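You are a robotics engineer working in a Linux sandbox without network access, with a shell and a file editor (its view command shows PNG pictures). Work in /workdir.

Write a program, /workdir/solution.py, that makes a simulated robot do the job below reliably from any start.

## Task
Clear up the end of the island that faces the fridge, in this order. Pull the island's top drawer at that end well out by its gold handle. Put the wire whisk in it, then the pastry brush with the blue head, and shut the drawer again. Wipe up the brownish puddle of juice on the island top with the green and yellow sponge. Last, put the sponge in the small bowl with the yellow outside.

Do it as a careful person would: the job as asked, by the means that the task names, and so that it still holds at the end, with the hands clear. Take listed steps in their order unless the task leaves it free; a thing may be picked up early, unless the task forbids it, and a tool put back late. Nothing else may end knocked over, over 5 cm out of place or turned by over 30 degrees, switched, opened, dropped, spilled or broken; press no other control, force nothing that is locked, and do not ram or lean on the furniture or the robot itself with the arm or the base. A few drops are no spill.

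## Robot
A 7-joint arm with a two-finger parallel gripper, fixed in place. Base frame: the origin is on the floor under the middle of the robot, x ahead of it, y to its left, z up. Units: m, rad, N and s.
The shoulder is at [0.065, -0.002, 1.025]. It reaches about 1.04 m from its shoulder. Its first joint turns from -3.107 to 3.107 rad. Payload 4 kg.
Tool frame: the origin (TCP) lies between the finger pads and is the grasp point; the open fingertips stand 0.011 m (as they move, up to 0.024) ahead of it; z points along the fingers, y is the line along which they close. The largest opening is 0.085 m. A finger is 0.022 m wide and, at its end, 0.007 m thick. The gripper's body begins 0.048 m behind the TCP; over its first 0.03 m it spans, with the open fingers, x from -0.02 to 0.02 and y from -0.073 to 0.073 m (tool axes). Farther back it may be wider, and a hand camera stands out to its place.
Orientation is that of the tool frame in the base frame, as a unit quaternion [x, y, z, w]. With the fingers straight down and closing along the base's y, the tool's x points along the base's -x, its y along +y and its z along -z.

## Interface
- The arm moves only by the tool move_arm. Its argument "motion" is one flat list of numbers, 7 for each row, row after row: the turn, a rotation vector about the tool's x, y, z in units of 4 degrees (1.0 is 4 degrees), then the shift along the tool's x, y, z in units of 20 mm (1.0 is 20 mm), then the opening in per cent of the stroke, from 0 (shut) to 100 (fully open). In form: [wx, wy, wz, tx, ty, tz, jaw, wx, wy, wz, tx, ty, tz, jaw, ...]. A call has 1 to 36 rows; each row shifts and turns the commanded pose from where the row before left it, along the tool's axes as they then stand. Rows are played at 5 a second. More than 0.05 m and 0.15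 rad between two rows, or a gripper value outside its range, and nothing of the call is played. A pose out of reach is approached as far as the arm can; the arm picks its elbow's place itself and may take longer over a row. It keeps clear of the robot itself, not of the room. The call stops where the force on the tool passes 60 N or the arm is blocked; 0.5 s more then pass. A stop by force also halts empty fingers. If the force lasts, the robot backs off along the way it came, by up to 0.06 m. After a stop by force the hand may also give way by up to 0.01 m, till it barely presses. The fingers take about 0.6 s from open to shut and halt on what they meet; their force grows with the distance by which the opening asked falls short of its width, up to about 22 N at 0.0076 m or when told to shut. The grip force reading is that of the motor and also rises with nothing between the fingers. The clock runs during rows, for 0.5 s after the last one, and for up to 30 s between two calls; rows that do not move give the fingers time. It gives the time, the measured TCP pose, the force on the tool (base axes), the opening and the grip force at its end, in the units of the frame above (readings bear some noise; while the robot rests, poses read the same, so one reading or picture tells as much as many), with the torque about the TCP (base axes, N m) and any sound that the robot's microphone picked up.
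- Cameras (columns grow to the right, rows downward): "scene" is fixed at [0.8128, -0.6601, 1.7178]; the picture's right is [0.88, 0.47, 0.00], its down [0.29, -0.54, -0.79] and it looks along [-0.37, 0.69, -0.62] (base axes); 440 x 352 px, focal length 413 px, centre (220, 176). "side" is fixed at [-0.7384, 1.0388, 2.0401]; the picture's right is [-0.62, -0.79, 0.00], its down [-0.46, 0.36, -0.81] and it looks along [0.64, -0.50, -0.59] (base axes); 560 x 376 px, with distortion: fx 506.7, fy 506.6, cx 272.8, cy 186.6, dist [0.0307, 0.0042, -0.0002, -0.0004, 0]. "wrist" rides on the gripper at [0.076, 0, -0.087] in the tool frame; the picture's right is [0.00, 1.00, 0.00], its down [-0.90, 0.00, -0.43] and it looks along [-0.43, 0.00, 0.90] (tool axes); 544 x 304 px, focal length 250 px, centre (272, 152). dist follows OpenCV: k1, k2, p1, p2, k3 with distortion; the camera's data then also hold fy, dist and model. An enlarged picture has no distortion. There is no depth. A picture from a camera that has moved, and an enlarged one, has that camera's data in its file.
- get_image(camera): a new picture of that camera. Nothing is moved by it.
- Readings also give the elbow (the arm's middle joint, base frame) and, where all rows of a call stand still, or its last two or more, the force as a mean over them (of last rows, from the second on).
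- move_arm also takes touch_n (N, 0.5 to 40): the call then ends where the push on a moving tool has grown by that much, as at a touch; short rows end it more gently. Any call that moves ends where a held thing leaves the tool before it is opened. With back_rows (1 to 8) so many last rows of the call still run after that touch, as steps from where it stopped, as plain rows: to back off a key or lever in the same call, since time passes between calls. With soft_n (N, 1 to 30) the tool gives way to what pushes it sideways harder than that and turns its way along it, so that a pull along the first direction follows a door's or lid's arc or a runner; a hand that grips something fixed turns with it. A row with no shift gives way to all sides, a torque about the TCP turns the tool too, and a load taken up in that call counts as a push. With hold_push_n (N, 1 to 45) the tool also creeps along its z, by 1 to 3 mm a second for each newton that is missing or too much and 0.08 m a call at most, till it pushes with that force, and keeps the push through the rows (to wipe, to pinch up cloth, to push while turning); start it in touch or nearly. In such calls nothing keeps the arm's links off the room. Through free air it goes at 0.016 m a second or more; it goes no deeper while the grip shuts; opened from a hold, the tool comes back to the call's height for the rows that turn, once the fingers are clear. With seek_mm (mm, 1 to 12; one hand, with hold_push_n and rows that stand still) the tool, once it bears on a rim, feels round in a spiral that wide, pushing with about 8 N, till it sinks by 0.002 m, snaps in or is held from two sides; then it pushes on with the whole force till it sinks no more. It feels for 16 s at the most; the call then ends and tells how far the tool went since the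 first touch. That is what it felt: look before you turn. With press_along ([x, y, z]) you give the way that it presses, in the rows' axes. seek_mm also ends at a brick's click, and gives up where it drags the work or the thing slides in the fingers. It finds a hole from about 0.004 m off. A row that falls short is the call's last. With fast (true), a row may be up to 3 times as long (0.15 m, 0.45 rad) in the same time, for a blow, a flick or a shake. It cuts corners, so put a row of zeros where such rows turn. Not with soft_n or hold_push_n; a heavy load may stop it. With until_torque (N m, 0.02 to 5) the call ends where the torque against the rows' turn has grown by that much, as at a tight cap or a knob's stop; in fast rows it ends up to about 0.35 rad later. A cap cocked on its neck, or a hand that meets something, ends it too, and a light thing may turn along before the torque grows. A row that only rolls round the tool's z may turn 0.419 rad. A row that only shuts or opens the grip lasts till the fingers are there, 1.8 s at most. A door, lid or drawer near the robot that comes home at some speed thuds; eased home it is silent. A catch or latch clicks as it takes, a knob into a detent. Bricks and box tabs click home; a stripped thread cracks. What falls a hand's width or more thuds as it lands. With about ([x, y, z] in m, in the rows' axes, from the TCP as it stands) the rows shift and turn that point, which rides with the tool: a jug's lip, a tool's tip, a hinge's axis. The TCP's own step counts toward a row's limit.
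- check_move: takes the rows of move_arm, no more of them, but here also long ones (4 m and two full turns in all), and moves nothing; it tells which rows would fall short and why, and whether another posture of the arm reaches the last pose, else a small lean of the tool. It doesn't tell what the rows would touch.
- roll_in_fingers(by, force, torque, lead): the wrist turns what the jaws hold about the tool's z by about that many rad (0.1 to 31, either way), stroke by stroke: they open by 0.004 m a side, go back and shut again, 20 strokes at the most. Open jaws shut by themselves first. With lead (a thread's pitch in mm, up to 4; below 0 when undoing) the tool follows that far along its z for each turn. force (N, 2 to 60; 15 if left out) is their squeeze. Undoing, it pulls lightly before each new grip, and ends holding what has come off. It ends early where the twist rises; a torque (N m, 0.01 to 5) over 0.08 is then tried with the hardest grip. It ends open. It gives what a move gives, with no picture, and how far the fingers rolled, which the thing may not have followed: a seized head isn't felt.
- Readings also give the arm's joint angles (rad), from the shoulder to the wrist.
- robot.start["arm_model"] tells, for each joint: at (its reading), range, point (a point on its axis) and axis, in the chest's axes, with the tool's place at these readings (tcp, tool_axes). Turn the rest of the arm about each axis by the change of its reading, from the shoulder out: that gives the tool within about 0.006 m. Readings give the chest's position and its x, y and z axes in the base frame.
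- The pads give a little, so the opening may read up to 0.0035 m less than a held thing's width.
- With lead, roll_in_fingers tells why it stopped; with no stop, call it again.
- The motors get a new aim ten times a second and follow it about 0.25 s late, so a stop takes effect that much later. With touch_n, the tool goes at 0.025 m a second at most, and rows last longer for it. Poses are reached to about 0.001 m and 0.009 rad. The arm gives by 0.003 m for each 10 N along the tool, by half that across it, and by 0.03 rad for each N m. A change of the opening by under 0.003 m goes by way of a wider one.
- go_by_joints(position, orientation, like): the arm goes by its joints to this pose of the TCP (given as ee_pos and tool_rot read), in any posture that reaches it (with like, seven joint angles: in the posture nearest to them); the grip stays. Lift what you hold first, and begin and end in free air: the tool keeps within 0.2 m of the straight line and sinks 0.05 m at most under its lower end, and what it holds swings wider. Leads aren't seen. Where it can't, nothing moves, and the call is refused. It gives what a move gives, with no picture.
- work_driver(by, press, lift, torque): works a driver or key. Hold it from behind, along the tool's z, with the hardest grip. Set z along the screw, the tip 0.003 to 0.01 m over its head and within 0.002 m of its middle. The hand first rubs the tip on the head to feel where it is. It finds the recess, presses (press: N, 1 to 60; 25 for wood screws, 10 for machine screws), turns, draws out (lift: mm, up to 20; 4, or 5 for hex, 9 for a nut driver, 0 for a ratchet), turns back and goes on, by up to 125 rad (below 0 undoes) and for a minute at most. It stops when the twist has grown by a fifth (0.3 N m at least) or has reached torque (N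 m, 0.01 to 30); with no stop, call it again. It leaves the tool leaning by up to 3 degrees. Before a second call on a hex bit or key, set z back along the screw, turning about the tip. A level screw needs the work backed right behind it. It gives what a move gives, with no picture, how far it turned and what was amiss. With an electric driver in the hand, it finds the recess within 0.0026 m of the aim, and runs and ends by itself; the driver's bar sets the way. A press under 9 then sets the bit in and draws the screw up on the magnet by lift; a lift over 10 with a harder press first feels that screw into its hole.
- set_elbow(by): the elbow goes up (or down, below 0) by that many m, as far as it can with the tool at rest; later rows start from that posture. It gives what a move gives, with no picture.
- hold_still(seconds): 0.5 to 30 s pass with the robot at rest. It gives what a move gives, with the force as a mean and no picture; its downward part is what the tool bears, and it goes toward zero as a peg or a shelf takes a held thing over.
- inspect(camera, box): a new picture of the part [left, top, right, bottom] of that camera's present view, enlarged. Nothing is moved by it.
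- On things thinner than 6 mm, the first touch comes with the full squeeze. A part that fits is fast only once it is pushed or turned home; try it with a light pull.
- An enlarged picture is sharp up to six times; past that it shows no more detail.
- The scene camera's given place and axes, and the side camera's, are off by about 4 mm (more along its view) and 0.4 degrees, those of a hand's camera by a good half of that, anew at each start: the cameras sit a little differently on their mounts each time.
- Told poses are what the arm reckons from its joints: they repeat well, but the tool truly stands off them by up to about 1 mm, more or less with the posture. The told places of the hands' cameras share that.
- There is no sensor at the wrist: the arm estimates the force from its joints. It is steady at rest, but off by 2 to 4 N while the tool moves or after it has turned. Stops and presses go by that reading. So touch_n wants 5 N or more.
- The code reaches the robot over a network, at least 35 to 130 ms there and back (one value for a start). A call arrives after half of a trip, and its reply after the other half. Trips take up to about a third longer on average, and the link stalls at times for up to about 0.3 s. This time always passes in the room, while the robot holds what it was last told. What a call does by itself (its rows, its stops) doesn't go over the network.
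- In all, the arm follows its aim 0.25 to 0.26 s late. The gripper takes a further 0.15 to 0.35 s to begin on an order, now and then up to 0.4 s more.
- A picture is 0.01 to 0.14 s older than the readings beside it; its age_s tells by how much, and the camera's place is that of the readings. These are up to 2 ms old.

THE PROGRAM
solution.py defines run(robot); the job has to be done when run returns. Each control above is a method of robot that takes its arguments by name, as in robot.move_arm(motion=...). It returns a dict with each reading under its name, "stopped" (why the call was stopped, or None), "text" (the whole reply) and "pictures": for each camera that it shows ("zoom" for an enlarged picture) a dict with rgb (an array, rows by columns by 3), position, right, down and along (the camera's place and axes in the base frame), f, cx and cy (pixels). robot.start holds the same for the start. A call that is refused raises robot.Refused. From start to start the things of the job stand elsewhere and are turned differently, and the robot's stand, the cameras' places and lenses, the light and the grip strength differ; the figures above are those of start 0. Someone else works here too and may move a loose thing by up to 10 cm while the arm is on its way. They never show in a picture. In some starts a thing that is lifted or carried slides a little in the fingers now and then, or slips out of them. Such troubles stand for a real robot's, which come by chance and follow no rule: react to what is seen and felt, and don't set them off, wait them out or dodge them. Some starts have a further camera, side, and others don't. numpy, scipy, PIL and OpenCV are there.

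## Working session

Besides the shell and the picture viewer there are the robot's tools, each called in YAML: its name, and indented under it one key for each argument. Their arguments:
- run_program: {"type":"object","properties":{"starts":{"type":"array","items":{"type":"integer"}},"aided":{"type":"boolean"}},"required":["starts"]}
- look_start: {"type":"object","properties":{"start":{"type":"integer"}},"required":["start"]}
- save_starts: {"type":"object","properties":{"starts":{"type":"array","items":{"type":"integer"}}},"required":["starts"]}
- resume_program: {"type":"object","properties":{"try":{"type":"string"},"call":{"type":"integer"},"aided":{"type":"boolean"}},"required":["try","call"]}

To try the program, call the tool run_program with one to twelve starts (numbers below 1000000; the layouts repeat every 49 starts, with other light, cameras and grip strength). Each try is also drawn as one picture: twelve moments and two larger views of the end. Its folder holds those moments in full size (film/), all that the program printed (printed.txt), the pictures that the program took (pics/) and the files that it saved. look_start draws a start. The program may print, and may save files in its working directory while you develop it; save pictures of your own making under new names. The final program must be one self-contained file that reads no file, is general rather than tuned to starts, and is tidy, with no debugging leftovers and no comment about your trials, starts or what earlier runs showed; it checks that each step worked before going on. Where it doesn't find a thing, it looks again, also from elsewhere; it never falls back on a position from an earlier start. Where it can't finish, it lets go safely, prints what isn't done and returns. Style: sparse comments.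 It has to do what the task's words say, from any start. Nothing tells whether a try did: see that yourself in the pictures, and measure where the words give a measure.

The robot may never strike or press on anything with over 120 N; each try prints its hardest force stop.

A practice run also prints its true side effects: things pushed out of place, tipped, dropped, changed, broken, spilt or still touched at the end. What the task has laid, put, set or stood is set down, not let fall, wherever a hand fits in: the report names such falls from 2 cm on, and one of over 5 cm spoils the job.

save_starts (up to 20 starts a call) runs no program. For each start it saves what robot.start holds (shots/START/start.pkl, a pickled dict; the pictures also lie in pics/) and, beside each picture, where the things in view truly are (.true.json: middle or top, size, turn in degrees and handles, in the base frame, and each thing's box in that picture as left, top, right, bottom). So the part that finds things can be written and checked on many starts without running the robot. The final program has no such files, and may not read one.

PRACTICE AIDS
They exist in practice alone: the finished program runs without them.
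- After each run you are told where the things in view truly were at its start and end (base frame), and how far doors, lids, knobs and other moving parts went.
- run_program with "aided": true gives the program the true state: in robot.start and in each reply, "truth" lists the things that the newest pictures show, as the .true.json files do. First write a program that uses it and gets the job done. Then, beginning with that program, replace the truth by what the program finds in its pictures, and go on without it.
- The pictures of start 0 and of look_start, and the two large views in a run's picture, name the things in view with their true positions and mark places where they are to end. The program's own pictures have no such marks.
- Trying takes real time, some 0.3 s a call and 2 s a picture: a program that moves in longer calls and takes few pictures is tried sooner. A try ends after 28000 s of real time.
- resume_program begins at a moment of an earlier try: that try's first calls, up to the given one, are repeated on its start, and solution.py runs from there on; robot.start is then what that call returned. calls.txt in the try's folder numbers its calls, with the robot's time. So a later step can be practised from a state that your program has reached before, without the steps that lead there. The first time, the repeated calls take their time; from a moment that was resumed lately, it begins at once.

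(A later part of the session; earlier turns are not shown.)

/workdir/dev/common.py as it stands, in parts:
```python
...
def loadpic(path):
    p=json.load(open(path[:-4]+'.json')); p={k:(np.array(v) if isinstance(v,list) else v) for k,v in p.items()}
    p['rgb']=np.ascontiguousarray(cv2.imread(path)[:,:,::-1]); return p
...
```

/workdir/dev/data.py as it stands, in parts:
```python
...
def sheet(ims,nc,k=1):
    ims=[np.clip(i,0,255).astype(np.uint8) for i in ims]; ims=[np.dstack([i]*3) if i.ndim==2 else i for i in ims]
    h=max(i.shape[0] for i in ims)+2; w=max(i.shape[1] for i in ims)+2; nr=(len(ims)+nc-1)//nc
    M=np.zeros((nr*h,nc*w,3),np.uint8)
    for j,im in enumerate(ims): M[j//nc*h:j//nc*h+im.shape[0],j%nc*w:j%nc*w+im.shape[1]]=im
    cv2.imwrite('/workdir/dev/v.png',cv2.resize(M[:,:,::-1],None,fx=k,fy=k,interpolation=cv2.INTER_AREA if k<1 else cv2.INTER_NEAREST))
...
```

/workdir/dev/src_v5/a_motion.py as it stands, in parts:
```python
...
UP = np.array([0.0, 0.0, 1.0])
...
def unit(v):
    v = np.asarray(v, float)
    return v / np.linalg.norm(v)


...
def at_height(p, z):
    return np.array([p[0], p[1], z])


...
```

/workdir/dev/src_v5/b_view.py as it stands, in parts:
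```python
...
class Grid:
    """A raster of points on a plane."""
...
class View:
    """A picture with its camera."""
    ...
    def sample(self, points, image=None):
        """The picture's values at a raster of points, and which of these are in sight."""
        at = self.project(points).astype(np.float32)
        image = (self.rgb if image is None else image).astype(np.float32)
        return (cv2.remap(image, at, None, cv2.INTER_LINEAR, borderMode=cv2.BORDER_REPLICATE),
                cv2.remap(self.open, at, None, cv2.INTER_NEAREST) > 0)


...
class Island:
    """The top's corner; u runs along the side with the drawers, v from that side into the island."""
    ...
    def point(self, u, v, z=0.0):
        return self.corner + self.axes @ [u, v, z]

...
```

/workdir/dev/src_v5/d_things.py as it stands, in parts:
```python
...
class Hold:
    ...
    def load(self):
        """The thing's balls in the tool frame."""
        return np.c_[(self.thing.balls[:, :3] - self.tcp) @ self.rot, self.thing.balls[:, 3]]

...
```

run_program:
  starts: [1095,1096,1097,1098,1099,1100,1101,1102,1103,1104,1105,1106]

```text
start 1095: the program ran to its end; ended at 184 s after 85 calls; force stops 0; side effects: none; picture: runs/047_start1095/film.png
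truly, at the start (base frame, m): left top drawer middle [0.652, 0.132, 0.766], slid to 0.0 (shut 0.0, open 0.46); whisk middle [0.518, 0.514, 0.937], turned -136.0 degrees; pastry brush middle [0.347, 0.197, 0.916], turned -28.0 degrees; sponge middle [0.334, 0.369, 0.926]; cereal bowl middle [0.722, 0.405, 0.944], turned 94.0 degrees
truly, at the end (base frame, m): left top drawer middle [0.652, 0.132, 0.766], slid to 0.0 (shut 0.0, open 0.46); whisk middle [0.518, 0.514, 0.937], turned -136.0 degrees; pastry brush middle [0.347, 0.197, 0.916], turned -28.0 degrees; sponge middle [0.722, 0.405, 0.95]; cereal bowl middle [0.722, 0.405, 0.944], turned 94.0 degrees; lemon middle [0.969, 0.333, 0.938], turned -45.0 degrees; apple middle [0.797, 0.675, 0.955], turned -45.0 degrees; serving bowl middle [0.827, 0.658, 0.96], turned -45.0 degrees; orange middle [0.865, 0.65, 0.956], turned -6.0 degrees; water jug middle [1.004, 0.481, 1.015], turned -105.0 degrees; kitchen scale middle [0.947, 0.142, 0.919], turned -45.0 degrees
truly, parts that move: left top drawer slides from 0 (shut) to 460 (open) mm: 0 at the start, 0 to 96.9 on the way, 0 at the end; kitchen scale tare button slides from 0 (shut) to 2 (open) mm: -0 at the start, -0 to -0 on the way, -0 at the end; right pantry door turns from 0 (shut) to 105 (open) degrees: 0 at the start, 0 to 0 on the way, 0 at the end; left pantry door turns from 0 (shut) to 95 (open) degrees: 0 at the start, 0 to 0 on the way, 0 at the end
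Not done: pulling the drawer well out and putting the whisk and the brush in (it meets the robot's pedestal after 0.10 m, too little for the hand)

start 1096: the program ran to its end; ended at 172 s after 79 calls; force stops 0; side effects: none; picture: runs/047_start1096/film.png
truly, at the start (base frame, m): left top drawer middle [0.418, 0.504, 0.766], slid to 0.0 (shut 0.0, open 0.46); whisk middle [0.099, 0.693, 0.936], turned 0.0 degrees; pastry brush middle [0.257, 0.346, 0.916], turned 130.0 degrees; sponge middle [0.092, 0.488, 0.926]; cereal bowl middle [0.342, 0.733, 0.944], turned -177.0 degrees
truly, at the end (base frame, m): left top drawer middle [0.418, 0.504, 0.766], slid to 0.0 (shut 0.0, open 0.46); whisk middle [0.099, 0.693, 0.936], turned 0.0 degrees; pastry brush middle [0.257, 0.346, 0.916], turned 130.0 degrees; sponge middle [0.342, 0.736, 0.951]; cereal bowl middle [0.342, 0.733, 0.944], turned -177.0 degrees; lemon middle [0.5, 0.87, 0.938], turned 0.0 degrees; kitchen scale middle [0.62, 0.72, 0.919], turned 0.0 degrees; water jug middle [0.42, 1.0, 1.015], turned -60.0 degrees; kitchen scale tare button middle [0.675, 0.634, 0.929], slid to -0.0 (shut 0.0, open 0.002); serving bowl middle [0.17, 1.0, 0.96], turned 0.0 degrees; apple middle [0.137, 0.991, 0.955], turned 0.0 degrees; orange middle [0.203, 1.021, 0.956], turned 39.0 degrees
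truly, parts that move: left top drawer slides from 0 (shut) to 460 (open) mm: 0 at the start, 0 to 82.5 on the way, 0 at the end; kitchen scale tare button slides from 0 (shut) to 2 (open) mm: -0 at the start, -0 to -0 on the way, -0 at the end; right pantry door turns from 0 (shut) to 105 (open) degrees: 0 at the start, 0 to 0 on the way, 0 at the end; left pantry door turns from 0 (shut) to 95 (open) degrees: 0 at the start, 0 to 0 on the way, 0 at the end; dial turns from 0 (shut) to 355 (open) degrees: 0 at the start, 0 to 0 on the way, 0 at the end
Not done: pulling the drawer well out and putting the whisk and the brush in (it meets the robot's pedestal after 0.08 m, too little for the hand)

start 1097: the program ran to its end; ended at 366 s after 166 calls; force stops 0; side effects: none; picture: runs/047_start1097/film.png
truly, at the start (base frame, m): left top drawer middle [0.468, 0.554, 0.766], slid to 0.0 (shut 0.0, open 0.46); whisk middle [0.12, 0.77, 0.937], turned 90.0 degrees; pastry brush middle [0.132, 0.402, 0.916], turned 48.0 degrees; sponge middle [0.17, 0.56, 0.926]; cereal bowl middle [0.347, 0.792, 0.944], turned -116.0 degrees
truly, at the end (base frame, m): left top drawer middle [0.468, 0.554, 0.766], slid to 0.0 (shut 0.0, open 0.46); whisk middle [0.377, 0.535, 0.769], turned 102.0 degrees; pastry brush middle [0.272, 0.493, 0.748], turned 79.0 degrees; sponge middle [0.348, 0.795, 0.951]; cereal bowl middle [0.347, 0.792, 0.944], turned -117.0 degrees; lemon middle [0.55, 0.92, 0.938], turned 0.0 degrees; serving bowl middle [0.22, 1.05, 0.96], turned 0.0 degrees; apple middle [0.187, 1.041, 0.955], turned 0.0 degrees; water jug middle [0.47, 1.05, 1.015], turned -60.0 degrees; orange middle [0.253, 1.071, 0.956], turned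 39.0 degrees; kitchen scale middle [0.67, 0.77, 0.919], turned 0.0 degrees
truly, parts that move: left top drawer slides from 0 (shut) to 460 (open) mm: 0 at the start, 0 to 132.5 on the way, 0 at the end; right pantry door turns from 0 (shut) to 105 (open) degrees: 0 at the start, 0 to 0 on the way, 0 at the end; left pantry door turns from 0 (shut) to 95 (open) degrees: 0 at the start, 0 to 0 on the way, 0 at the end; kitchen scale tare button slides from 0 (shut) to 2 (open) mm: -0 at the start, -0 to -0 on the way, -0 at the end
All done.

start 1098: the program ran to its end; ended at 179 s after 90 calls; force stops 0; side effects: none; picture: runs/047_start1098/film.png
truly, at the start (base frame, m): left top drawer middle [0.518, 0.504, 0.766], slid to 0.0 (shut 0.0, open 0.46); whisk middle [0.149, 0.702, 0.937], turned 94.0 degrees; pastry brush middle [0.318, 0.322, 0.916], turned 179.0 degrees; sponge middle [0.186, 0.484, 0.926]; cereal bowl middle [0.383, 0.737, 0.944], turned -162.0 degrees
truly, at the end (base frame, m): left top drawer middle [0.518, 0.504, 0.766], slid to 0.0 (shut 0.0, open 0.46); whisk middle [0.149, 0.702, 0.937], turned 94.0 degrees; pastry brush middle [0.318, 0.322, 0.916], turned 179.0 degrees; sponge middle [0.384, 0.738, 0.95]; cereal bowl middle [0.383, 0.737, 0.944], turned -162.0 degrees; lemon middle [0.6, 0.87, 0.938], turned 0.0 degrees; apple middle [0.237, 0.991, 0.955], turned 0.0 degrees; serving bowl middle [0.27, 1.0, 0.96], turned 0.0 degrees; orange middle [0.303, 1.021, 0.956], turned 39.0 degrees; water jug middle [0.52, 1.0, 1.015], turned -60.0 degrees; kitchen scale middle [0.72, 0.72, 0.919], turned 0.0 degrees
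truly, parts that move: left top drawer slides from 0 (shut) to 460 (open) mm: 0 at the start, 0 to 82.5 on the way, 0 at the end; right pantry door turns from 0 (shut) to 105 (open) degrees: 0 at the start, 0 to 0 on the way, 0 at the end; left pantry door turns from 0 (shut) to 95 (open) degrees: 0 at the start, 0 to 0 on the way, 0 at the end; kitchen scale tare button slides from 0 (shut) to 2 (open) mm: -0 at the start, -0 to -0 on the way, -0 at the end; dial turns from 0 (shut) to 355 (open) degrees: 0 at the start, 0 to 0 on the way, 0 at the end
Not done: pulling the drawer well out and putting the whisk and the brush in (it meets the robot's pedestal after 0.08 m, too little for the hand)

start 1099: the program ran to its end; ended at 274 s after 115 calls; force stops 0; side effects: none; picture: runs/047_start1099/film.png
truly, at the start (base frame, m): left top drawer middle [0.793, 0.062, 0.766], slid to 0.0 (shut 0.0, open 0.46); whisk middle [0.677, 0.456, 0.937], turned -118.0 degrees; pastry brush middle [0.527, 0.224, 0.916], turned 70.0 degrees; sponge middle [0.65, 0.113, 0.926]; cereal bowl middle [0.843, 0.356, 0.944], turned 116.0 degrees
truly, at the end (base frame, m): left top drawer middle [0.793, 0.062, 0.766], slid to 0.0 (shut 0.0, open 0.46); whisk middle [0.681, 0.185, 0.769], turned -46.0 degrees; pastry brush middle [0.65, 0.067, 0.748], turned 135.0 degrees; sponge middle [0.847, 0.358, 0.951]; cereal bowl middle [0.843, 0.356, 0.944], turned 116.0 degrees; apple middle [0.939, 0.604, 0.955], turned -45.0 degrees; serving bowl middle [0.969, 0.587, 0.96], turned -45.0 degrees; orange middle [1.007, 0.579, 0.956], turned -6.0 degrees; lemon middle [1.11, 0.262, 0.938], turned -45.0 degrees; water jug middle [1.145, 0.411,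 1.015], turned -105.0 degrees
truly, parts that move: left top drawer slides from 0 (shut) to 460 (open) mm: 0 at the start, 0 to 297 on the way, 0 at the end; kitchen scale tare button slides from 0 (shut) to 2 (open) mm: -0 at the start, -0 to -0 on the way, -0 at the end; right pantry door turns from 0 (shut) to 105 (open) degrees: 0 at the start, 0 to 0 on the way, 0 at the end; left pantry door turns from 0 (shut) to 95 (open) degrees: 0 at the start, 0 to 0 on the way, 0 at the end
All done.

start 1100: the program ran to its end; ended at 309 s after 142 calls; force stops 0; side effects: none; picture: runs/047_start1100/film.png
truly, at the start (base frame, m): left top drawer middle [0.722, 0.203, 0.766], slid to 0.0 (shut 0.0, open 0.46); whisk middle [0.633, 0.589, 0.937], turned -144.0 degrees; pastry brush middle [0.384, 0.294, 0.916], turned 146.0 degrees; sponge middle [0.449, 0.455, 0.926]; cereal bowl middle [0.802, 0.432, 0.944], turned 142.0 degrees
truly, at the end (base frame, m): left top drawer middle [0.722, 0.203, 0.766], slid to 0.0 (shut 0.0, open 0.46); whisk middle [0.588, 0.26, 0.769], turned -48.0 degrees; pastry brush middle [0.511, 0.284, 0.748], turned -45.0 degrees; sponge middle [0.806, 0.434, 0.951]; cereal bowl middle [0.802, 0.432, 0.944], turned 142.0 degrees; lemon middle [1.039, 0.403, 0.938], turned -45.0 degrees; kitchen scale middle [1.018, 0.213, 0.919], turned -45.0 degrees; water jug middle [1.075, 0.552, 1.015], turned -105.0 degrees; serving bowl middle [0.898, 0.729, 0.96], turned -45.0 degrees; apple middle [0.868, 0.746, 0.955], turned -45.0 degrees; orange middle [0.936, 0.721, 0.956], turned -6.0 degrees; kitchen scale tare button middle [0.996, 0.113, 0.929], slid to -0.0 (shut 0.0, open 0.002)
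truly, parts that move: left top drawer slides from 0 (shut) to 460 (open) mm: 0 at the start, 0 to 197 on the way, 0 at the end; kitchen scale tare button slides from 0 (shut) to 2 (open) mm: -0 at the start, -0 to -0 on the way, -0 at the end; right pantry door turns from 0 (shut) to 105 (open) degrees: 0 at the start, 0 to 0 on the way, 0 at the end; left pantry door turns from 0 (shut) to 95 (open) degrees: 0 at the start, 0 to 0 on the way, 0 at the end; dial turns from 0 (shut) to 355 (open) degrees: 0 at the start, 0 to 0 on the way, 0 at the end
All done.

start 1101: the program ran to its end; ended at 326 s after 140 calls; force stops 0; side effects: none; picture: runs/047_start1101/film.png
truly, at the start (base frame, m): left top drawer middle [0.722, -0.08, 0.766], slid to 0.0 (shut 0.0, open 0.46); whisk middle [0.616, 0.32, 0.937], turned -161.0 degrees; pastry brush middle [0.399, 0.031, 0.916], turned 137.0 degrees; sponge middle [0.537, 0.069, 0.926]; cereal bowl middle [0.78, 0.168, 0.944], turned -111.0 degrees
truly, at the end (base frame, m): left top drawer middle [0.722, -0.08, 0.766], slid to 0.0 (shut 0.0, open 0.46); whisk middle [0.568, 0.003, 0.769], turned -41.0 degrees; pastry brush middle [0.533, -0.017, 0.748], turned 135.0 degrees; sponge middle [0.781, 0.17, 0.95]; cereal bowl middle [0.78, 0.168, 0.944], turned -111.0 degrees; apple middle [0.868, 0.463, 0.955], turned -44.0 degrees; lemon middle [1.039, 0.121, 0.938], turned -45.0 degrees; serving bowl middle [0.898, 0.446, 0.96], turned -45.0 degrees; orange middle [0.936, 0.438, 0.956], turned -6.0 degrees; water jug middle [1.075, 0.269, 1.015], turned -105.0 degrees
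truly, parts that move: left top drawer slides from 0 (shut) to 460 (open) mm: 0 at the start, 0 to 197.1 on the way, 0 at the end; kitchen scale tare button slides from 0 (shut) to 2 (open) mm: -0 at the start, -0 to -0 on the way, -0 at the end; left pantry door turns from 0 (shut) to 95 (open) degrees: 0 at the start, 0 to 0 on the way, 0 at the end; right pantry door turns from 0 (shut) to 105 (open) degrees: 0 at the start, 0 to 0 on the way, 0 at the end
All done.

start 1102: the program ran to its end; ended at 314 s after 130 calls; force stops 0; side effects: none; picture: runs/047_start1102/film.png
truly, at the start (base frame, m): left top drawer middle [0.668, 0.554, 0.766], slid to 0.0 (shut 0.0, open 0.46); whisk middle [0.342, 0.778, 0.937], turned 45.0 degrees; pastry brush middle [0.524, 0.379, 0.916], turned 166.0 degrees; sponge middle [0.296, 0.482, 0.926]; cereal bowl middle [0.599, 0.759, 0.944], turned 13.0 degrees
truly, at the end (base frame, m): left top drawer middle [0.668, 0.554, 0.766], slid to 0.0005 (shut 0.0, open 0.46); whisk middle [0.568, 0.645, 0.769], turned -1.0 degrees; pastry brush middle [0.561, 0.457, 0.748], turned -179.0 degrees; sponge middle [0.602, 0.763, 0.951]; cereal bowl middle [0.599, 0.759, 0.944], turned 13.0 degrees; lemon middle [0.75, 0.92, 0.938], turned 0.0 degrees; kitchen scale middle [0.87, 0.77, 0.919], turned 0.0 degrees
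truly, parts that move: left top drawer slides from 0 (shut) to 460 (open) mm: 0 at the start, 0 to 396.6 on the way, 0.5 at the end; left pantry door turns from 0 (shut) to 95 (open) degrees: 0 at the start, 0 to 0 on the way, 0 at the end; right pantry door turns from 0 (shut) to 105 (open) degrees: 0 at the start, 0 to 0 on the way, 0 at the end; kitchen scale tare button slides from 0 (shut) to 2 (open) mm: -0 at the start, -0 to -0 on the way, -0 at the end; dial turns from 0 (shut) to 355 (open) degrees: 0 at the start, 0 to 0 on the way, 0 at the end
All done.

start 1103: the program ran to its end; ended at 190 s after 86 calls; force stops 0; side effects: none; picture: runs/047_start1103/film.png
truly, at the start (base frame, m): left top drawer middle [0.652, 0.132, 0.766], slid to 0.0 (shut 0.0, open 0.46); whisk middle [0.586, 0.49, 0.937], turned 55.0 degrees; pastry brush middle [0.478, 0.142, 0.916], turned 130.0 degrees; sponge middle [0.288, 0.25, 0.926]; cereal bowl middle [0.725, 0.391, 0.944], turned 119.0 degrees
truly, at the end (base frame, m): left top drawer middle [0.652, 0.132, 0.766], slid to 0.0 (shut 0.0, open 0.46); whisk middle [0.586, 0.49, 0.937], turned 55.0 degrees; pastry brush middle [0.478, 0.142, 0.916], turned 130.0 degrees; sponge middle [0.726, 0.392, 0.95]; cereal bowl middle [0.725, 0.391, 0.944], turned 119.0 degrees; lemon middle [0.969, 0.333, 0.938], turned -45.0 degrees; serving bowl middle [0.827, 0.658, 0.96], turned -45.0 degrees; apple middle [0.797, 0.675, 0.955], turned -45.0 degrees; water jug middle [1.004, 0.481, 1.015], turned -105.0 degrees; orange middle [0.865, 0.65, 0.956], turned -6.0 degrees; kitchen scale middle [0.947, 0.142, 0.919], turned -45.0 degrees
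truly, parts that move: left top drawer slides from 0 (shut) to 460 (open) mm: 0 at the start, 0 to 96.9 on the way, 0 at the end; kitchen scale tare button slides from 0 (shut) to 2 (open) mm: -0 at the start, -0 to -0 on the way, -0 at the end; right pantry door turns from 0 (shut) to 105 (open) degrees: 0 at the start, 0 to 0 on the way, 0 at the end; left pantry door turns from 0 (shut) to 95 (open) degrees: 0 at the start, 0 to 0 on the way, 0 at the end; dial turns from 0 (shut) to 355 (open) degrees: 0 at the start, 0 to 0 on the way, 0 at the end
Not done: pulling the drawer well out and putting the whisk and the brush in (it meets the robot's pedestal after 0.10 m, too little for the hand)

start 1104: the program ran to its end; ended at 308 s after 134 calls; force stops 0; side effects: none; picture: runs/047_start1104/film.png
truly, at the start (base frame, m): left top drawer middle [0.568, 0.454, 0.766], slid to 0.0 (shut 0.0, open 0.46); whisk middle [0.22, 0.67, 0.937], turned 90.0 degrees; pastry brush middle [0.376, 0.319, 0.916], turned 125.0 degrees; sponge middle [0.229, 0.301, 0.926]; cereal bowl middle [0.402, 0.704, 0.944], turned -155.0 degrees
truly, at the end (base frame, m): left top drawer middle [0.568, 0.454, 0.766], slid to -0.0 (shut 0.0, open 0.46); whisk middle [0.416, 0.565, 0.769], turned 180.0 degrees; pastry brush middle [0.498, 0.359, 0.748], turned -180.0 degrees; sponge middle [0.401, 0.706, 0.951]; cereal bowl middle [0.402, 0.704, 0.944], turned -155.0 degrees; apple middle [0.287, 0.941, 0.955], turned 0.0 degrees; serving bowl middle [0.32, 0.95, 0.96], turned 0.0 degrees; orange middle [0.353, 0.971, 0.956], turned 39.0 degrees; lemon middle [0.65, 0.82, 0.938], turned 0.0 degrees; water jug middle [0.57, 0.95, 1.015],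 turned -60.0 degrees
truly, parts that move: left top drawer slides from 0 (shut) to 460 (open) mm: 0 at the start, 0 to 395.5 on the way, -0 at the end; kitchen scale tare button slides from 0 (shut) to 2 (open) mm: -0 at the start, -0 to -0 on the way, -0 at the end; left pantry door turns from 0 (shut) to 95 (open) degrees: 0 at the start, 0 to 0 on the way, 0 at the end; right pantry door turns from 0 (shut) to 105 (open) degrees: 0 at the start, 0 to 0 on the way, 0 at the end
All done.

start 1105: the program ran to its end; ended at 180 s after 84 calls; force stops 0; side effects: none; picture: runs/047_start1105/film.png
truly, at the start (base frame, m): left top drawer middle [0.652, 0.132, 0.766], slid to 0.0 (shut 0.0, open 0.46); whisk middle [0.569, 0.509, 0.936], turned -69.0 degrees; pastry brush middle [0.379, 0.245, 0.916], turned -76.0 degrees; sponge middle [0.432, 0.417, 0.926]; cereal bowl middle [0.778, 0.369, 0.944], turned 56.0 degrees
truly, at the end (base frame, m): left top drawer middle [0.652, 0.132, 0.766], slid to 0.0 (shut 0.0, open 0.46); whisk middle [0.569, 0.509, 0.936], turned -69.0 degrees; pastry brush middle [0.379, 0.245, 0.916], turned -76.0 degrees; sponge middle [0.781, 0.369, 0.951]; cereal bowl middle [0.778, 0.369, 0.944], turned 56.0 degrees; lemon middle [0.969, 0.333, 0.938], turned -45.0 degrees; water jug middle [1.004, 0.481, 1.015], turned -105.0 degrees; kitchen scale middle [0.947, 0.142, 0.919], turned -45.0 degrees; serving bowl middle [0.827, 0.658, 0.96], turned -45.0 degrees; apple middle [0.797, 0.675, 0.955], turned -45.0 degrees; orange middle [0.865, 0.65, 0.956], turned -6.0 degrees; kitchen scale tare button middle [0.926, 0.042, 0.929], slid to -0.0 (shut 0.0, open 0.002)
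truly, parts that move: left top drawer slides from 0 (shut) to 460 (open) mm: 0 at the start, 0 to 97 on the way, 0 at the end; kitchen scale tare button slides from 0 (shut) to 2 (open) mm: -0 at the start, -0 to -0 on the way, -0 at the end; left pantry door turns from 0 (shut) to 95 (open) degrees: 0 at the start, 0 to 0 on the way, 0 at the end; right pantry door turns from 0 (shut) to 105 (open) degrees: 0 at the start, 0 to 0 on the way, 0 at the end; dial turns from 0 (shut) to 355 (open) degrees: 0 at the start, 0 to 0 on the way, 0 at the end
Not done: pulling the drawer well out and putting the whisk and the brush in (it meets the robot's pedestal after 0.10 m, too little for the hand)

start 1106: the program ran to its end; ended at 315 s after 138 calls; force stops 0; side effects: none; picture: runs/047_start1106/film.png
truly, at the start (base frame, m): left top drawer middle [0.722, -0.08, 0.766], slid to 0.0 (shut 0.0, open 0.46); whisk middle [0.683, 0.3, 0.937], turned -58.0 degrees; pastry brush middle [0.434, -0.013, 0.916], turned -26.0 degrees; sponge middle [0.466, 0.139, 0.926]; cereal bowl middle [0.872, 0.058, 0.944], turned -42.0 degrees
truly, at the end (base frame, m): left top drawer middle [0.722, -0.08, 0.766], slid to 0.0 (shut 0.0, open 0.46); whisk middle [0.609, -0.076, 0.767], turned 135.0 degrees; pastry brush middle [0.658, -0.15, 0.748], turned -45.0 degrees; sponge middle [0.873, 0.057, 0.95]; cereal bowl middle [0.872, 0.058, 0.944], turned -42.0 degrees; lemon middle [1.039, 0.121, 0.938], turned -45.0 degrees; kitchen scale middle [1.018, -0.07, 0.919], turned -45.0 degrees; kitchen scale tare button middle [0.996, -0.17, 0.929], slid to -0.0 (shut 0.0, open 0.002); water jug middle [1.075, 0.269, 1.015], turned -105.0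 degrees
truly, parts that move: left top drawer slides from 0 (shut) to 460 (open) mm: 0 at the start, 0 to 197.1 on the way, 0 at the end; kitchen scale tare button slides from 0 (shut) to 2 (open) mm: -0 at the start, -0 to -0 on the way, -0 at the end; left pantry door turns from 0 (shut) to 95 (open) degrees: 0 at the start, 0 to 0 on the way, 0 at the end; right pantry door turns from 0 (shut) to 105 (open) degrees: 0 at the start, 0 to 0 on the way, 0 at the end; dial turns from 0 (shut) to 355 (open) degrees: 0 at the start, 0 to 0 on the way, 0 at the end
All done.
```

run_program:
  starts: [1107,1108,1109,1110,1111,1112,1113,1114,1115,1116,1117,1118]

```text
start 1107: the program ran to its end; ended at 315 s after 142 calls; force stops 0; side effects: none; picture: runs/048_start1107/film.png
truly, at the start (base frame, m): left top drawer middle [0.722, 0.132, 0.766], slid to 0.0 (shut 0.0, open 0.46); whisk middle [0.551, 0.504, 0.937], turned 48.0 degrees; pastry brush middle [0.51, 0.307, 0.916], turned 53.0 degrees; sponge middle [0.626, 0.155, 0.926]; cereal bowl middle [0.765, 0.487, 0.944], turned -138.0 degrees
truly, at the end (base frame, m): left top drawer middle [0.722, 0.132, 0.766], slid to 0.0 (shut 0.0, open 0.46); whisk middle [0.54, 0.214, 0.769], turned 134.0 degrees; pastry brush middle [0.662, 0.065, 0.748], turned -45.0 degrees; sponge middle [0.769, 0.488, 0.951]; cereal bowl middle [0.765, 0.487, 0.944], turned -138.0 degrees; apple middle [0.868, 0.675, 0.955], turned -45.0 degrees; serving bowl middle [0.898, 0.658, 0.96], turned -45.0 degrees; orange middle [0.936, 0.65, 0.956], turned -6.0 degrees; water jug middle [1.075, 0.481, 1.015], turned -105.0 degrees; lemon middle [1.039, 0.333, 0.938], turned -45.0 degrees
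truly, parts that move: left top drawer slides from 0 (shut) to 460 (open) mm: 0 at the start, 0 to 197 on the way, 0 at the end; kitchen scale tare button slides from 0 (shut) to 2 (open) mm: -0 at the start, -0 to -0 on the way, -0 at the end; left pantry door turns from 0 (shut) to 95 (open) degrees: 0 at the start, 0 to 0 on the way, 0 at the end; right pantry door turns from 0 (shut) to 105 (open) degrees: 0 at the start, 0 to 0 on the way, 0 at the end
All done.

start 1108: the program ran to its end; ended at 306 s after 129 calls; force stops 0; side effects: none; picture: runs/048_start1108/film.png
truly, at the start (base frame, m): left top drawer middle [0.793, -0.151, 0.766], slid to 0.0 (shut 0.0, open 0.46); whisk middle [0.696, 0.209, 0.937], turned 135.0 degrees; pastry brush middle [0.486, -0.07, 0.916], turned -92.0 degrees; sponge middle [0.626, -0.155, 0.926]; cereal bowl middle [0.927, 0.086, 0.944], turned 151.0 degrees
truly, at the end (base frame, m): left top drawer middle [0.793, -0.151, 0.766], slid to -0.0 (shut 0.0, open 0.46); whisk middle [0.776, 0.019, 0.759], turned 131.0 degrees; pastry brush middle [0.629, -0.124, 0.748], turned -45.0 degrees; sponge middle [0.93, 0.087, 0.951]; cereal bowl middle [0.927, 0.086, 0.944], turned 151.0 degrees; lemon middle [1.11, 0.05, 0.938], turned -45.0 degrees; apple middle [0.939, 0.392, 0.955], turned -45.0 degrees; serving bowl middle [0.969, 0.375, 0.96], turned -45.0 degrees; orange middle [1.007, 0.367, 0.956], turned -6.0 degrees; water jug middle [1.145, 0.198, 1.015], turned -105.0 degrees; kitchen scale middle [1.089, -0.141, 0.919], turned -45.0 degrees
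truly, parts that move: left top drawer slides from 0 (shut) to 460 (open) mm: 0 at the start, 0 to 399.3 on the way, -0 at the end; left pantry door turns from 0 (shut) to 95 (open) degrees: 0 at the start, 0 to 0 on the way, 0 at the end; right pantry door turns from 0 (shut) to 105 (open) degrees: 0 at the start, 0 to 0 on the way, 0 at the end; kitchen scale tare button slides from 0 (shut) to 2 (open) mm: -0 at the start, -0 to -0 on the way, -0 at the end; dial turns from 0 (shut) to 355 (open) degrees: 0 at the start, 0 to 0 on the way, 0 at the end
All done.

start 1109: the program ran to its end; ended at 278 s after 125 calls; force stops 0; side effects: none; picture: runs/048_start1109/film.png
truly, at the start (base frame, m): left top drawer middle [0.722, -0.01, 0.766], slid to 0.0 (shut 0.0, open 0.46); whisk middle [0.549, 0.298, 0.937], turned -152.0 degrees; pastry brush middle [0.438, 0.127, 0.916], turned -45.0 degrees; sponge middle [0.415, 0.056, 0.926]; cereal bowl middle [0.795, 0.291, 0.944], turned -140.0 degrees
truly, at the end (base frame, m): left top drawer middle [0.722, -0.01, 0.766], slid to 0.0 (shut 0.0, open 0.46); whisk middle [0.626, 0.009, 0.769], turned 137.0 degrees; pastry brush middle [0.636, -0.051, 0.748], turned -46.0 degrees; sponge middle [0.796, 0.291, 0.95]; cereal bowl middle [0.796, 0.291, 0.944], turned -140.0 degrees; apple middle [0.868, 0.533, 0.955], turned -45.0 degrees; serving bowl middle [0.898, 0.516, 0.96], turned -45.0 degrees; orange middle [0.936, 0.508, 0.956], turned -6.0 degrees; lemon middle [1.039, 0.191, 0.938], turned -45.0 degrees; water jug middle [1.075, 0.339, 1.015], turned -105.0 degrees
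truly, parts that move: left top drawer slides from 0 (shut) to 460 (open) mm: 0 at the start, 0 to 197.1 on the way, 0 at the end; kitchen scale tare button slides from 0 (shut) to 2 (open) mm: -0 at the start, -0 to -0 on the way, -0 at the end; right pantry door turns from 0 (shut) to 105 (open) degrees: 0 at the start, 0 to 0 on the way, 0 at the end; left pantry door turns from 0 (shut) to 95 (open) degrees: 0 at the start, 0 to 0 on the way, 0 at the end
All done.

start 1110: the program ran to its end; ended at 172 s after 81 calls; force stops 0; side effects: none; picture: runs/048_start1110/film.png
truly, at the start (base frame, m): left top drawer middle [0.652, 0.132, 0.766], slid to 0.0 (shut 0.0, open 0.46); whisk middle [0.544, 0.526, 0.937], turned 45.0 degrees; pastry brush middle [0.393, 0.177, 0.916], turned -178.0 degrees; sponge middle [0.528, 0.369, 0.926]; cereal bowl middle [0.657, 0.46, 0.944], turned 39.0 degrees
truly, at the end (base frame, m): left top drawer middle [0.652, 0.132, 0.766], slid to 0.0 (shut 0.0, open 0.46); whisk middle [0.544, 0.526, 0.937], turned 45.0 degrees; pastry brush middle [0.393, 0.177, 0.916], turned -178.0 degrees; sponge middle [0.658, 0.46, 0.951]; cereal bowl middle [0.657, 0.46, 0.944], turned 39.0 degrees; apple middle [0.797, 0.675, 0.955], turned -45.0 degrees; serving bowl middle [0.827, 0.658, 0.96], turned -45.0 degrees; orange middle [0.865, 0.65, 0.956], turned -6.0 degrees; lemon middle [0.969, 0.333, 0.938], turned -45.0 degrees
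truly, parts that move: left top drawer slides from 0 (shut) to 460 (open) mm: 0 at the start, 0 to 97 on the way, 0 at the end; kitchen scale tare button slides from 0 (shut) to 2 (open) mm: -0 at the start, -0 to -0 on the way, -0 at the end; right pantry door turns from 0 (shut) to 105 (open) degrees: 0 at the start, 0 to 0 on the way, 0 at the end; left pantry door turns from 0 (shut) to 95 (open) degrees: 0 at the start, 0 to 0 on the way, 0 at the end; dial turns from 0 (shut) to 355 (open) degrees: 0 at the start, 0 to 0 on the way, 0 at the end
Not done: pulling the drawer well out and putting the whisk and the brush in (it meets the robot's pedestal after 0.10 m, too little for the hand)

start 1111: the program ran to its end; ended at 286 s after 122 calls; force stops 0; side effects: none; picture: runs/048_start1111/film.png
truly, at the start (base frame, m): left top drawer middle [0.793, 0.062, 0.766], slid to 0.0 (shut 0.0, open 0.46); whisk middle [0.7, 0.46, 0.937], turned 45.0 degrees; pastry brush middle [0.646, 0.106, 0.916], turned 159.0 degrees; sponge middle [0.45, 0.219, 0.926]; cereal bowl middle [0.869, 0.307, 0.944], turned 73.0 degrees
truly, at the end (base frame, m): left top drawer middle [0.793, 0.062, 0.766], slid to 0.0 (shut 0.0, open 0.46); whisk middle [0.668, 0.193, 0.769], turned 136.0 degrees; pastry brush middle [0.683, 0.033, 0.748], turned -45.0 degrees; sponge middle [0.87, 0.308, 0.95]; cereal bowl middle [0.869, 0.307, 0.944], turned 73.0 degrees; lemon middle [1.11, 0.262, 0.938], turned -45.0 degrees; apple middle [0.939, 0.604, 0.955], turned -45.0 degrees; serving bowl middle [0.969, 0.587, 0.96], turned -45.0 degrees; water jug middle [1.145, 0.411, 1.015], turned -105.0 degrees; orange middle [1.007, 0.579, 0.956],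 turned -6.0 degrees; kitchen scale middle [1.089, 0.071, 0.919], turned -45.0 degrees
truly, parts that move: left top drawer slides from 0 (shut) to 460 (open) mm: 0 at the start, 0 to 297.1 on the way, 0 at the end; kitchen scale tare button slides from 0 (shut) to 2 (open) mm: -0 at the start, -0 to -0 on the way, -0 at the end; right pantry door turns from 0 (shut) to 105 (open) degrees: 0 at the start, 0 to 0 on the way, 0 at the end; left pantry door turns from 0 (shut) to 95 (open) degrees: 0 at the start, 0 to 0 on the way, 0 at the end
All done.

start 1112: the program ran to its end; ended at 359 s after 162 calls; force stops 0; side effects: none; picture: runs/048_start1112/film.png
truly, at the start (base frame, m): left top drawer middle [0.318, 0.604, 0.766], slid to 0.0 (shut 0.0, open 0.46); whisk middle [0.029, 0.831, 0.937], turned 0.0 degrees; pastry brush middle [0.044, 0.432, 0.916], turned 170.0 degrees; sponge middle [0.065, 0.563, 0.926]; cereal bowl middle [0.277, 0.83, 0.944], turned 166.0 degrees
truly, at the end (base frame, m): left top drawer middle [0.318, 0.604, 0.766], slid to 0.0 (shut 0.0, open 0.46); whisk middle [0.273, 0.542, 0.769], turned -178.0 degrees; pastry brush middle [0.33, 0.507, 0.753], turned -2.0 degrees; sponge middle [0.279, 0.834, 0.951]; cereal bowl middle [0.277, 0.83, 0.944], turned 166.0 degrees; lemon middle [0.4, 0.97, 0.938], turned 0.0 degrees; kitchen scale middle [0.52, 0.82, 0.919], turned 0.0 degrees; kitchen scale tare button middle [0.575, 0.734, 0.929], slid to -0.0 (shut 0.0, open 0.002); water jug middle [0.32, 1.1, 1.015], turned -60.0 degrees; serving bowl middle [0.07, 1.1, 0.96], turned 0.0 degrees
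truly, parts that move: left top drawer slides from 0 (shut) to 460 (open) mm: 0 at the start, 0 to 182.5 on the way, 0 at the end; right pantry door turns from 0 (shut) to 105 (open) degrees: 0 at the start, 0 to 0 on the way, 0 at the end; left pantry door turns from 0 (shut) to 95 (open) degrees: 0 at the start, 0 to 0 on the way, 0 at the end; kitchen scale tare button slides from 0 (shut) to 2 (open) mm: -0 at the start, -0 to -0 on the way, -0 at the end; dial turns from 0 (shut) to 355 (open) degrees: 0 at the start, 0 to 0 on the way, 0 at the end
All done.

start 1113: the program ran to its end; ended at 315 s after 150 calls; force stops 0; side effects: none; picture: runs/048_start1113/film.png
truly, at the start (base frame, m): left top drawer middle [0.652, 0.274, 0.766], slid to 0.0 (shut 0.0, open 0.46); whisk middle [0.558, 0.672, 0.937], turned 45.0 degrees; pastry brush middle [0.474, 0.3, 0.916], turned -46.0 degrees; sponge middle [0.346, 0.443, 0.926]; cereal bowl middle [0.669, 0.57, 0.944], turned 84.0 degrees
truly, at the end (base frame, m): left top drawer middle [0.652, 0.274, 0.766], slid to 0.0 (shut 0.0, open 0.46); whisk middle [0.545, 0.284, 0.769], turned 139.0 degrees; pastry brush middle [0.59, 0.196, 0.753], turned -45.0 degrees; sponge middle [0.672, 0.571, 0.951]; cereal bowl middle [0.669, 0.57, 0.944], turned 84.0 degrees; apple middle [0.797, 0.816, 0.955], turned -45.0 degrees; serving bowl middle [0.827, 0.799, 0.96], turned -45.0 degrees; lemon middle [0.969, 0.474, 0.938], turned -45.0 degrees; orange middle [0.865, 0.791, 0.956], turned -6.0 degrees
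truly, parts that move: left top drawer slides from 0 (shut) to 460 (open) mm: 0 at the start, 0 to 181.7 on the way, 0 at the end; kitchen scale tare button slides from 0 (shut) to 2 (open) mm: -0 at the start, -0 to -0 on the way, -0 at the end; right pantry door turns from 0 (shut) to 105 (open) degrees: 0 at the start, 0 to 0 on the way, 0 at the end; left pantry door turns from 0 (shut) to 95 (open) degrees: 0 at the start, 0 to 0 on the way, 0 at the end
All done.

start 1114: the program ran to its end; ended at 289 s after 134 calls; force stops 0; side effects: none; picture: runs/048_start1114/film.png
truly, at the start (base frame, m): left top drawer middle [0.722, 0.061, 0.766], slid to 0.0 (shut 0.0, open 0.46); whisk middle [0.629, 0.46, 0.937], turned 45.0 degrees; pastry brush middle [0.39, 0.189, 0.916], turned 160.0 degrees; sponge middle [0.679, 0.347, 0.926]; cereal bowl middle [0.848, 0.238, 0.944], turned -142.0 degrees
truly, at the end (base frame, m): left top drawer middle [0.722, 0.061, 0.766], slid to 0.0 (shut 0.0, open 0.46); whisk middle [0.543, 0.145, 0.769], turned 135.0 degrees; pastry brush middle [0.638, 0.018, 0.748], turned -45.0 degrees; sponge middle [0.851, 0.238, 0.951]; cereal bowl middle [0.848, 0.238, 0.944], turned -142.0 degrees; lemon middle [1.039, 0.262, 0.938], turned -45.0 degrees; kitchen scale middle [1.018, 0.071, 0.919], turned -45.0 degrees; kitchen scale tare button middle [0.996, -0.029, 0.929], slid to -0.0 (shut 0.0, open 0.002); water jug middle [1.075, 0.411, 1.015], turned -105.0 degrees; serving bowl middle [0.898, 0.587, 0.96], turned -45.0 degrees
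truly, parts that move: left top drawer slides from 0 (shut) to 460 (open) mm: 0 at the start, 0 to 197.1 on the way, 0 at the end; kitchen scale tare button slides from 0 (shut) to 2 (open) mm: -0 at the start, -0 to -0 on the way, -0 at the end; right pantry door turns from 0 (shut) to 105 (open) degrees: 0 at the start, 0 to 0 on the way, 0 at the end; left pantry door turns from 0 (shut) to 95 (open) degrees: 0 at the start, 0 to 0 on the way, 0 at the end; dial turns from 0 (shut) to 355 (open) degrees: 0 at the start, 0 to 0 on the way, 0 at the end
All done.

start 1115: the program ran to its end; ended at 169 s after 79 calls; force stops 0; side effects: none; picture: runs/048_start1115/film.png
truly, at the start (base frame, m): left top drawer middle [0.652, 0.132, 0.766], slid to 0.0 (shut 0.0, open 0.46); whisk middle [0.558, 0.531, 0.937], turned 45.0 degrees; pastry brush middle [0.452, 0.164, 0.916], turned 38.0 degrees; sponge middle [0.397, 0.349, 0.926]; cereal bowl middle [0.644, 0.434, 0.944], turned 43.0 degrees
truly, at the end (base frame, m): left top drawer middle [0.652, 0.132, 0.766], slid to 0.0 (shut 0.0, open 0.46); whisk middle [0.558, 0.531, 0.937], turned 45.0 degrees; pastry brush middle [0.452, 0.164, 0.916], turned 38.0 degrees; sponge middle [0.644, 0.435, 0.95]; cereal bowl middle [0.644, 0.434, 0.944], turned 43.0 degrees; apple middle [0.797, 0.675, 0.955], turned -45.0 degrees; serving bowl middle [0.827, 0.658, 0.96], turned -45.0 degrees; orange middle [0.865, 0.65, 0.956], turned -6.0 degrees
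truly, parts that move: left top drawer slides from 0 (shut) to 460 (open) mm: 0 at the start, 0 to 96.9 on the way, 0 at the end; kitchen scale tare button slides from 0 (shut) to 2 (open) mm: -0 at the start, -0 to -0 on the way, -0 at the end; right pantry door turns from 0 (shut) to 105 (open) degrees: 0 at the start, 0 to 0 on the way, 0 at the end; left pantry door turns from 0 (shut) to 95 (open) degrees: 0 at the start, 0 to 0 on the way, 0 at the end
Not done: pulling the drawer well out and putting the whisk and the brush in (it meets the robot's pedestal after 0.10 m, too little for the hand)

start 1116: the program ran to its end; ended at 290 s after 133 calls; force stops 0; side effects: none; picture: runs/048_start1116/film.png
truly, at the start (base frame, m): left top drawer middle [0.793, 0.061, 0.766], slid to 0.0 (shut 0.0, open 0.46); whisk middle [0.7, 0.46, 0.937], turned 45.0 degrees; pastry brush middle [0.435, 0.26, 0.916], turned 42.0 degrees; sponge middle [0.495, 0.146, 0.926]; cereal bowl middle [0.866, 0.296, 0.944], turned 29.0 degrees
truly, at the end (base frame, m): left top drawer middle [0.793, 0.061, 0.766], slid to -0.0 (shut 0.0, open 0.46); whisk middle [0.694, 0.179, 0.769], turned 134.0 degrees; pastry brush middle [0.655, 0.066, 0.748], turned -45.0 degrees; sponge middle [0.87, 0.297, 0.951]; cereal bowl middle [0.866, 0.296, 0.944], turned 29.0 degrees; lemon middle [1.11, 0.262, 0.938], turned -45.0 degrees; serving bowl middle [0.969, 0.587, 0.96], turned -45.0 degrees; apple middle [0.939, 0.604, 0.955], turned -45.0 degrees; water jug middle [1.146, 0.41, 1.015], turned -105.0 degrees; kitchen scale middle [1.089, 0.071, 0.919], turned -45.0 degrees; orange middle [1.007, 0.579, 0.956], turned -6.0 degrees
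truly, parts that move: left top drawer slides from 0 (shut) to 460 (open) mm: 0 at the start, 0 to 297.1 on the way, -0 at the end; left pantry door turns from 0 (shut) to 95 (open) degrees: 0 at the start, 0 to 0 on the way, 0 at the end; right pantry door turns from 0 (shut) to 105 (open) degrees: 0 at the start, 0 to 0 on the way, 0 at the end
All done.

start 1117: the program ran to its end; ended at 188 s after 86 calls; force stops 0; side effects: none; picture: runs/048_start1117/film.png
truly, at the start (base frame, m): left top drawer middle [0.418, 0.504, 0.766], slid to 0.0 (shut 0.0, open 0.46); whisk middle [0.07, 0.72, 0.937], turned 90.0 degrees; pastry brush middle [0.18, 0.361, 0.916], turned 20.0 degrees; sponge middle [0.077, 0.505, 0.926]; cereal bowl middle [0.319, 0.735, 0.944], turned 58.0 degrees
truly, at the end (base frame, m): left top drawer middle [0.418, 0.504, 0.766], slid to 0.0 (shut 0.0, open 0.46); whisk middle [0.07, 0.72, 0.937], turned 90.0 degrees; pastry brush middle [0.18, 0.361, 0.916], turned 20.0 degrees; sponge middle [0.319, 0.736, 0.95]; cereal bowl middle [0.319, 0.735, 0.944], turned 58.0 degrees; lemon middle [0.5, 0.87, 0.938], turned 0.0 degrees; kitchen scale middle [0.62, 0.72, 0.919], turned 0.0 degrees; water jug middle [0.42, 1.0, 1.015], turned -60.0 degrees; serving bowl middle [0.17, 1.0, 0.96], turned 0.0 degrees; apple middle [0.137, 0.991, 0.955], turned 0.0 degrees; orange middle [0.203, 1.021, 0.956], turned 39.0 degrees; kitchen scale tare button middle [0.675, 0.634, 0.929], slid to -0.0 (shut 0.0, open 0.002)
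truly, parts that move: left top drawer slides from 0 (shut) to 460 (open) mm: 0 at the start, 0 to 82.5 on the way, 0 at the end; right pantry door turns from 0 (shut) to 105 (open) degrees: 0 at the start, 0 to 0 on the way, 0 at the end; left pantry door turns from 0 (shut) to 95 (open) degrees: 0 at the start, 0 to 0 on the way, 0 at the end; kitchen scale tare button slides from 0 (shut) to 2 (open) mm: -0 at the start, -0 to -0 on the way, -0 at the end; dial turns from 0 (shut) to 355 (open) degrees: 0 at the start, 0 to 0 on the way, 0 at the end
Not done: pulling the drawer well out and putting the whisk and the brush in (it meets the robot's pedestal after 0.08 m, too little for the hand)

start 1118: the program ran to its end; ended at 327 s after 148 calls; force stops 0; side effects: none; picture: runs/048_start1118/film.png
truly, at the start (base frame, m): left top drawer middle [0.652, 0.274, 0.766], slid to 0.0 (shut 0.0, open 0.46); whisk middle [0.53, 0.639, 0.937], turned 49.0 degrees; pastry brush middle [0.445, 0.302, 0.916], turned -142.0 degrees; sponge middle [0.347, 0.446, 0.926]; cereal bowl middle [0.707, 0.594, 0.944], turned -45.0 degrees
truly, at the end (base frame, m): left top drawer middle [0.652, 0.274, 0.766], slid to 0.0 (shut 0.0, open 0.46); whisk middle [0.52, 0.308, 0.769], turned 138.0 degrees; pastry brush middle [0.587, 0.198, 0.748], turned -44.0 degrees; sponge middle [0.709, 0.596, 0.951]; cereal bowl middle [0.707, 0.594, 0.944], turned -45.0 degrees; apple middle [0.797, 0.816, 0.955], turned -45.0 degrees; serving bowl middle [0.827, 0.799, 0.96], turned -45.0 degrees; lemon middle [0.969, 0.474, 0.938], turned -45.0 degrees; orange middle [0.865, 0.791, 0.956], turned -6.0 degrees; water jug middle [1.004, 0.623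, 1.015], turned -105.0 degrees
truly, parts that move: left top drawer slides from 0 (shut) to 460 (open) mm: 0 at the start, 0 to 181.7 on the way, 0 at the end; kitchen scale tare button slides from 0 (shut) to 2 (open) mm: -0 at the start, -0 to -0 on the way, -0 at the end; right pantry door turns from 0 (shut) to 105 (open) degrees: 0 at the start, 0 to 0 on the way, 0 at the end; left pantry door turns from 0 (shut) to 95 (open) degrees: 0 at the start, 0 to 0 on the way, 0 at the end
All done.
```

```bash
cd /workdir; ls runs/047_start1100 runs/047_start1100/film; ls runs/047_start1100/pics | head -8; python3 -c "
from PIL import Image;import glob
for f in sorted(glob.glob('runs/047_start1100/film/*'))[:2]+['runs/047_start1100/film.png']: print(f,Image.open(f).size)"
```

```text
runs/047_start1100:
calls.txt
film
film.png
pics
printed.txt
solution.py

runs/047_start1100/film:
00_0s.png
01_24s.png
02_47s.png
03_79s.png
04_103s.png
05_121s.png
06_142s.png
07_168s.png
08_198s.png
09_232s.png
10_276s.png
11_309s.png
000_scene.json
000_scene.png
000_side.json
000_side.png
000_wrist.json
000_wrist.png
005_wrist.json
005_wrist.png
runs/047_start1100/film/00_0s.png (640, 400)
runs/047_start1100/film/01_24s.png (640, 400)
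runs/047_start1100/film.png (1280, 1000)
```

View /workdir/runs/048_start1110/film.png

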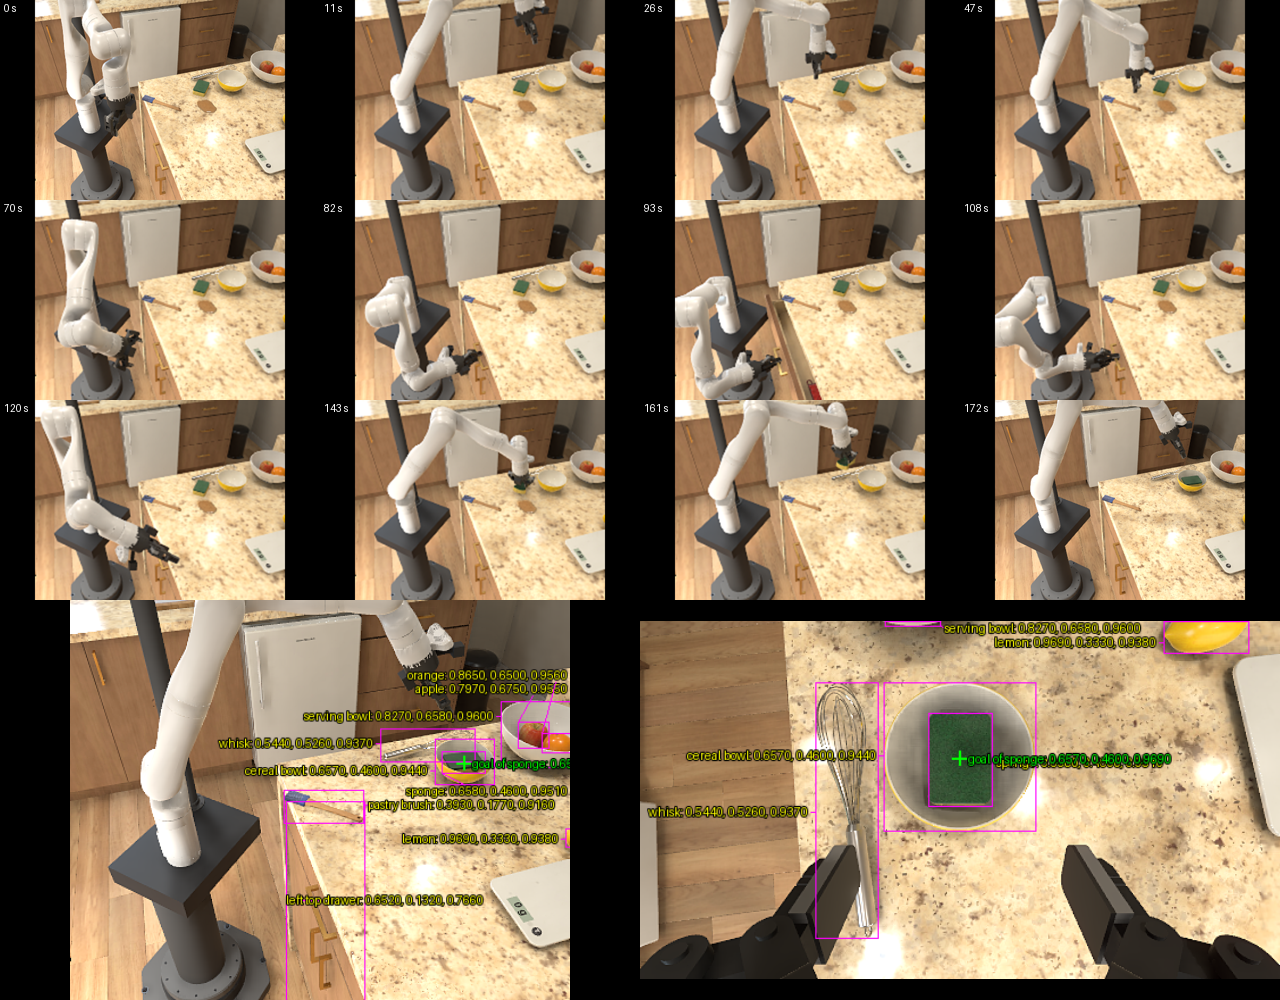

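```bash
cd /workdir/dev; cat > pud.py <<'E'
from data import *
import sys
ims=[]
for d in sorted(sum((glob.glob(f'/workdir/runs/{p}_start*') for p in sys.argv[1:]),[]),key=lambda d:int(d.split('start')[1])):
    n=int(d.split('start')[1]); s,T=load(n%49); dr=T['left top drawer']; h=np.array(dr['handles'][0]); v=-unit(dr['axis']); u=np.cross(v,UP)
    isl=Island(at_height(h-u*.427+v*.009,.91),u); view=View(loadpic(d+'/pics/000_scene.png'))
    H,W=view.rgb.shape[:2]; k=min(640/W,400/H); w,hh=round(W*k),round(H*k)
    fr=[cv2.resize(cv2.imread(f)[(400-hh)//2:(400-hh)//2+hh,(640-w)//2:(640-w)//2+w,::-1],(W,H),interpolation=cv2.INTER_AREA) for f in sorted(glob.glob(d+'/film/*.png'))]
    g=Grid(isl.point(.27,.25),.17,.0022,u,-v)
    a=view.sample(g.points,np.median(fr[:7],0))[0]; b=view.sample(g.points,fr[-1])[0]
    im=np.ascontiguousarray(np.hstack([a,b]).astype(np.uint8)); cv2.putText(im,str(n),(2,12),0,.45,(255,0,0),1); ims.append(im)
sheet(ims,4)
E
python3 pud.py 047 048
```

```text
(no output)
```

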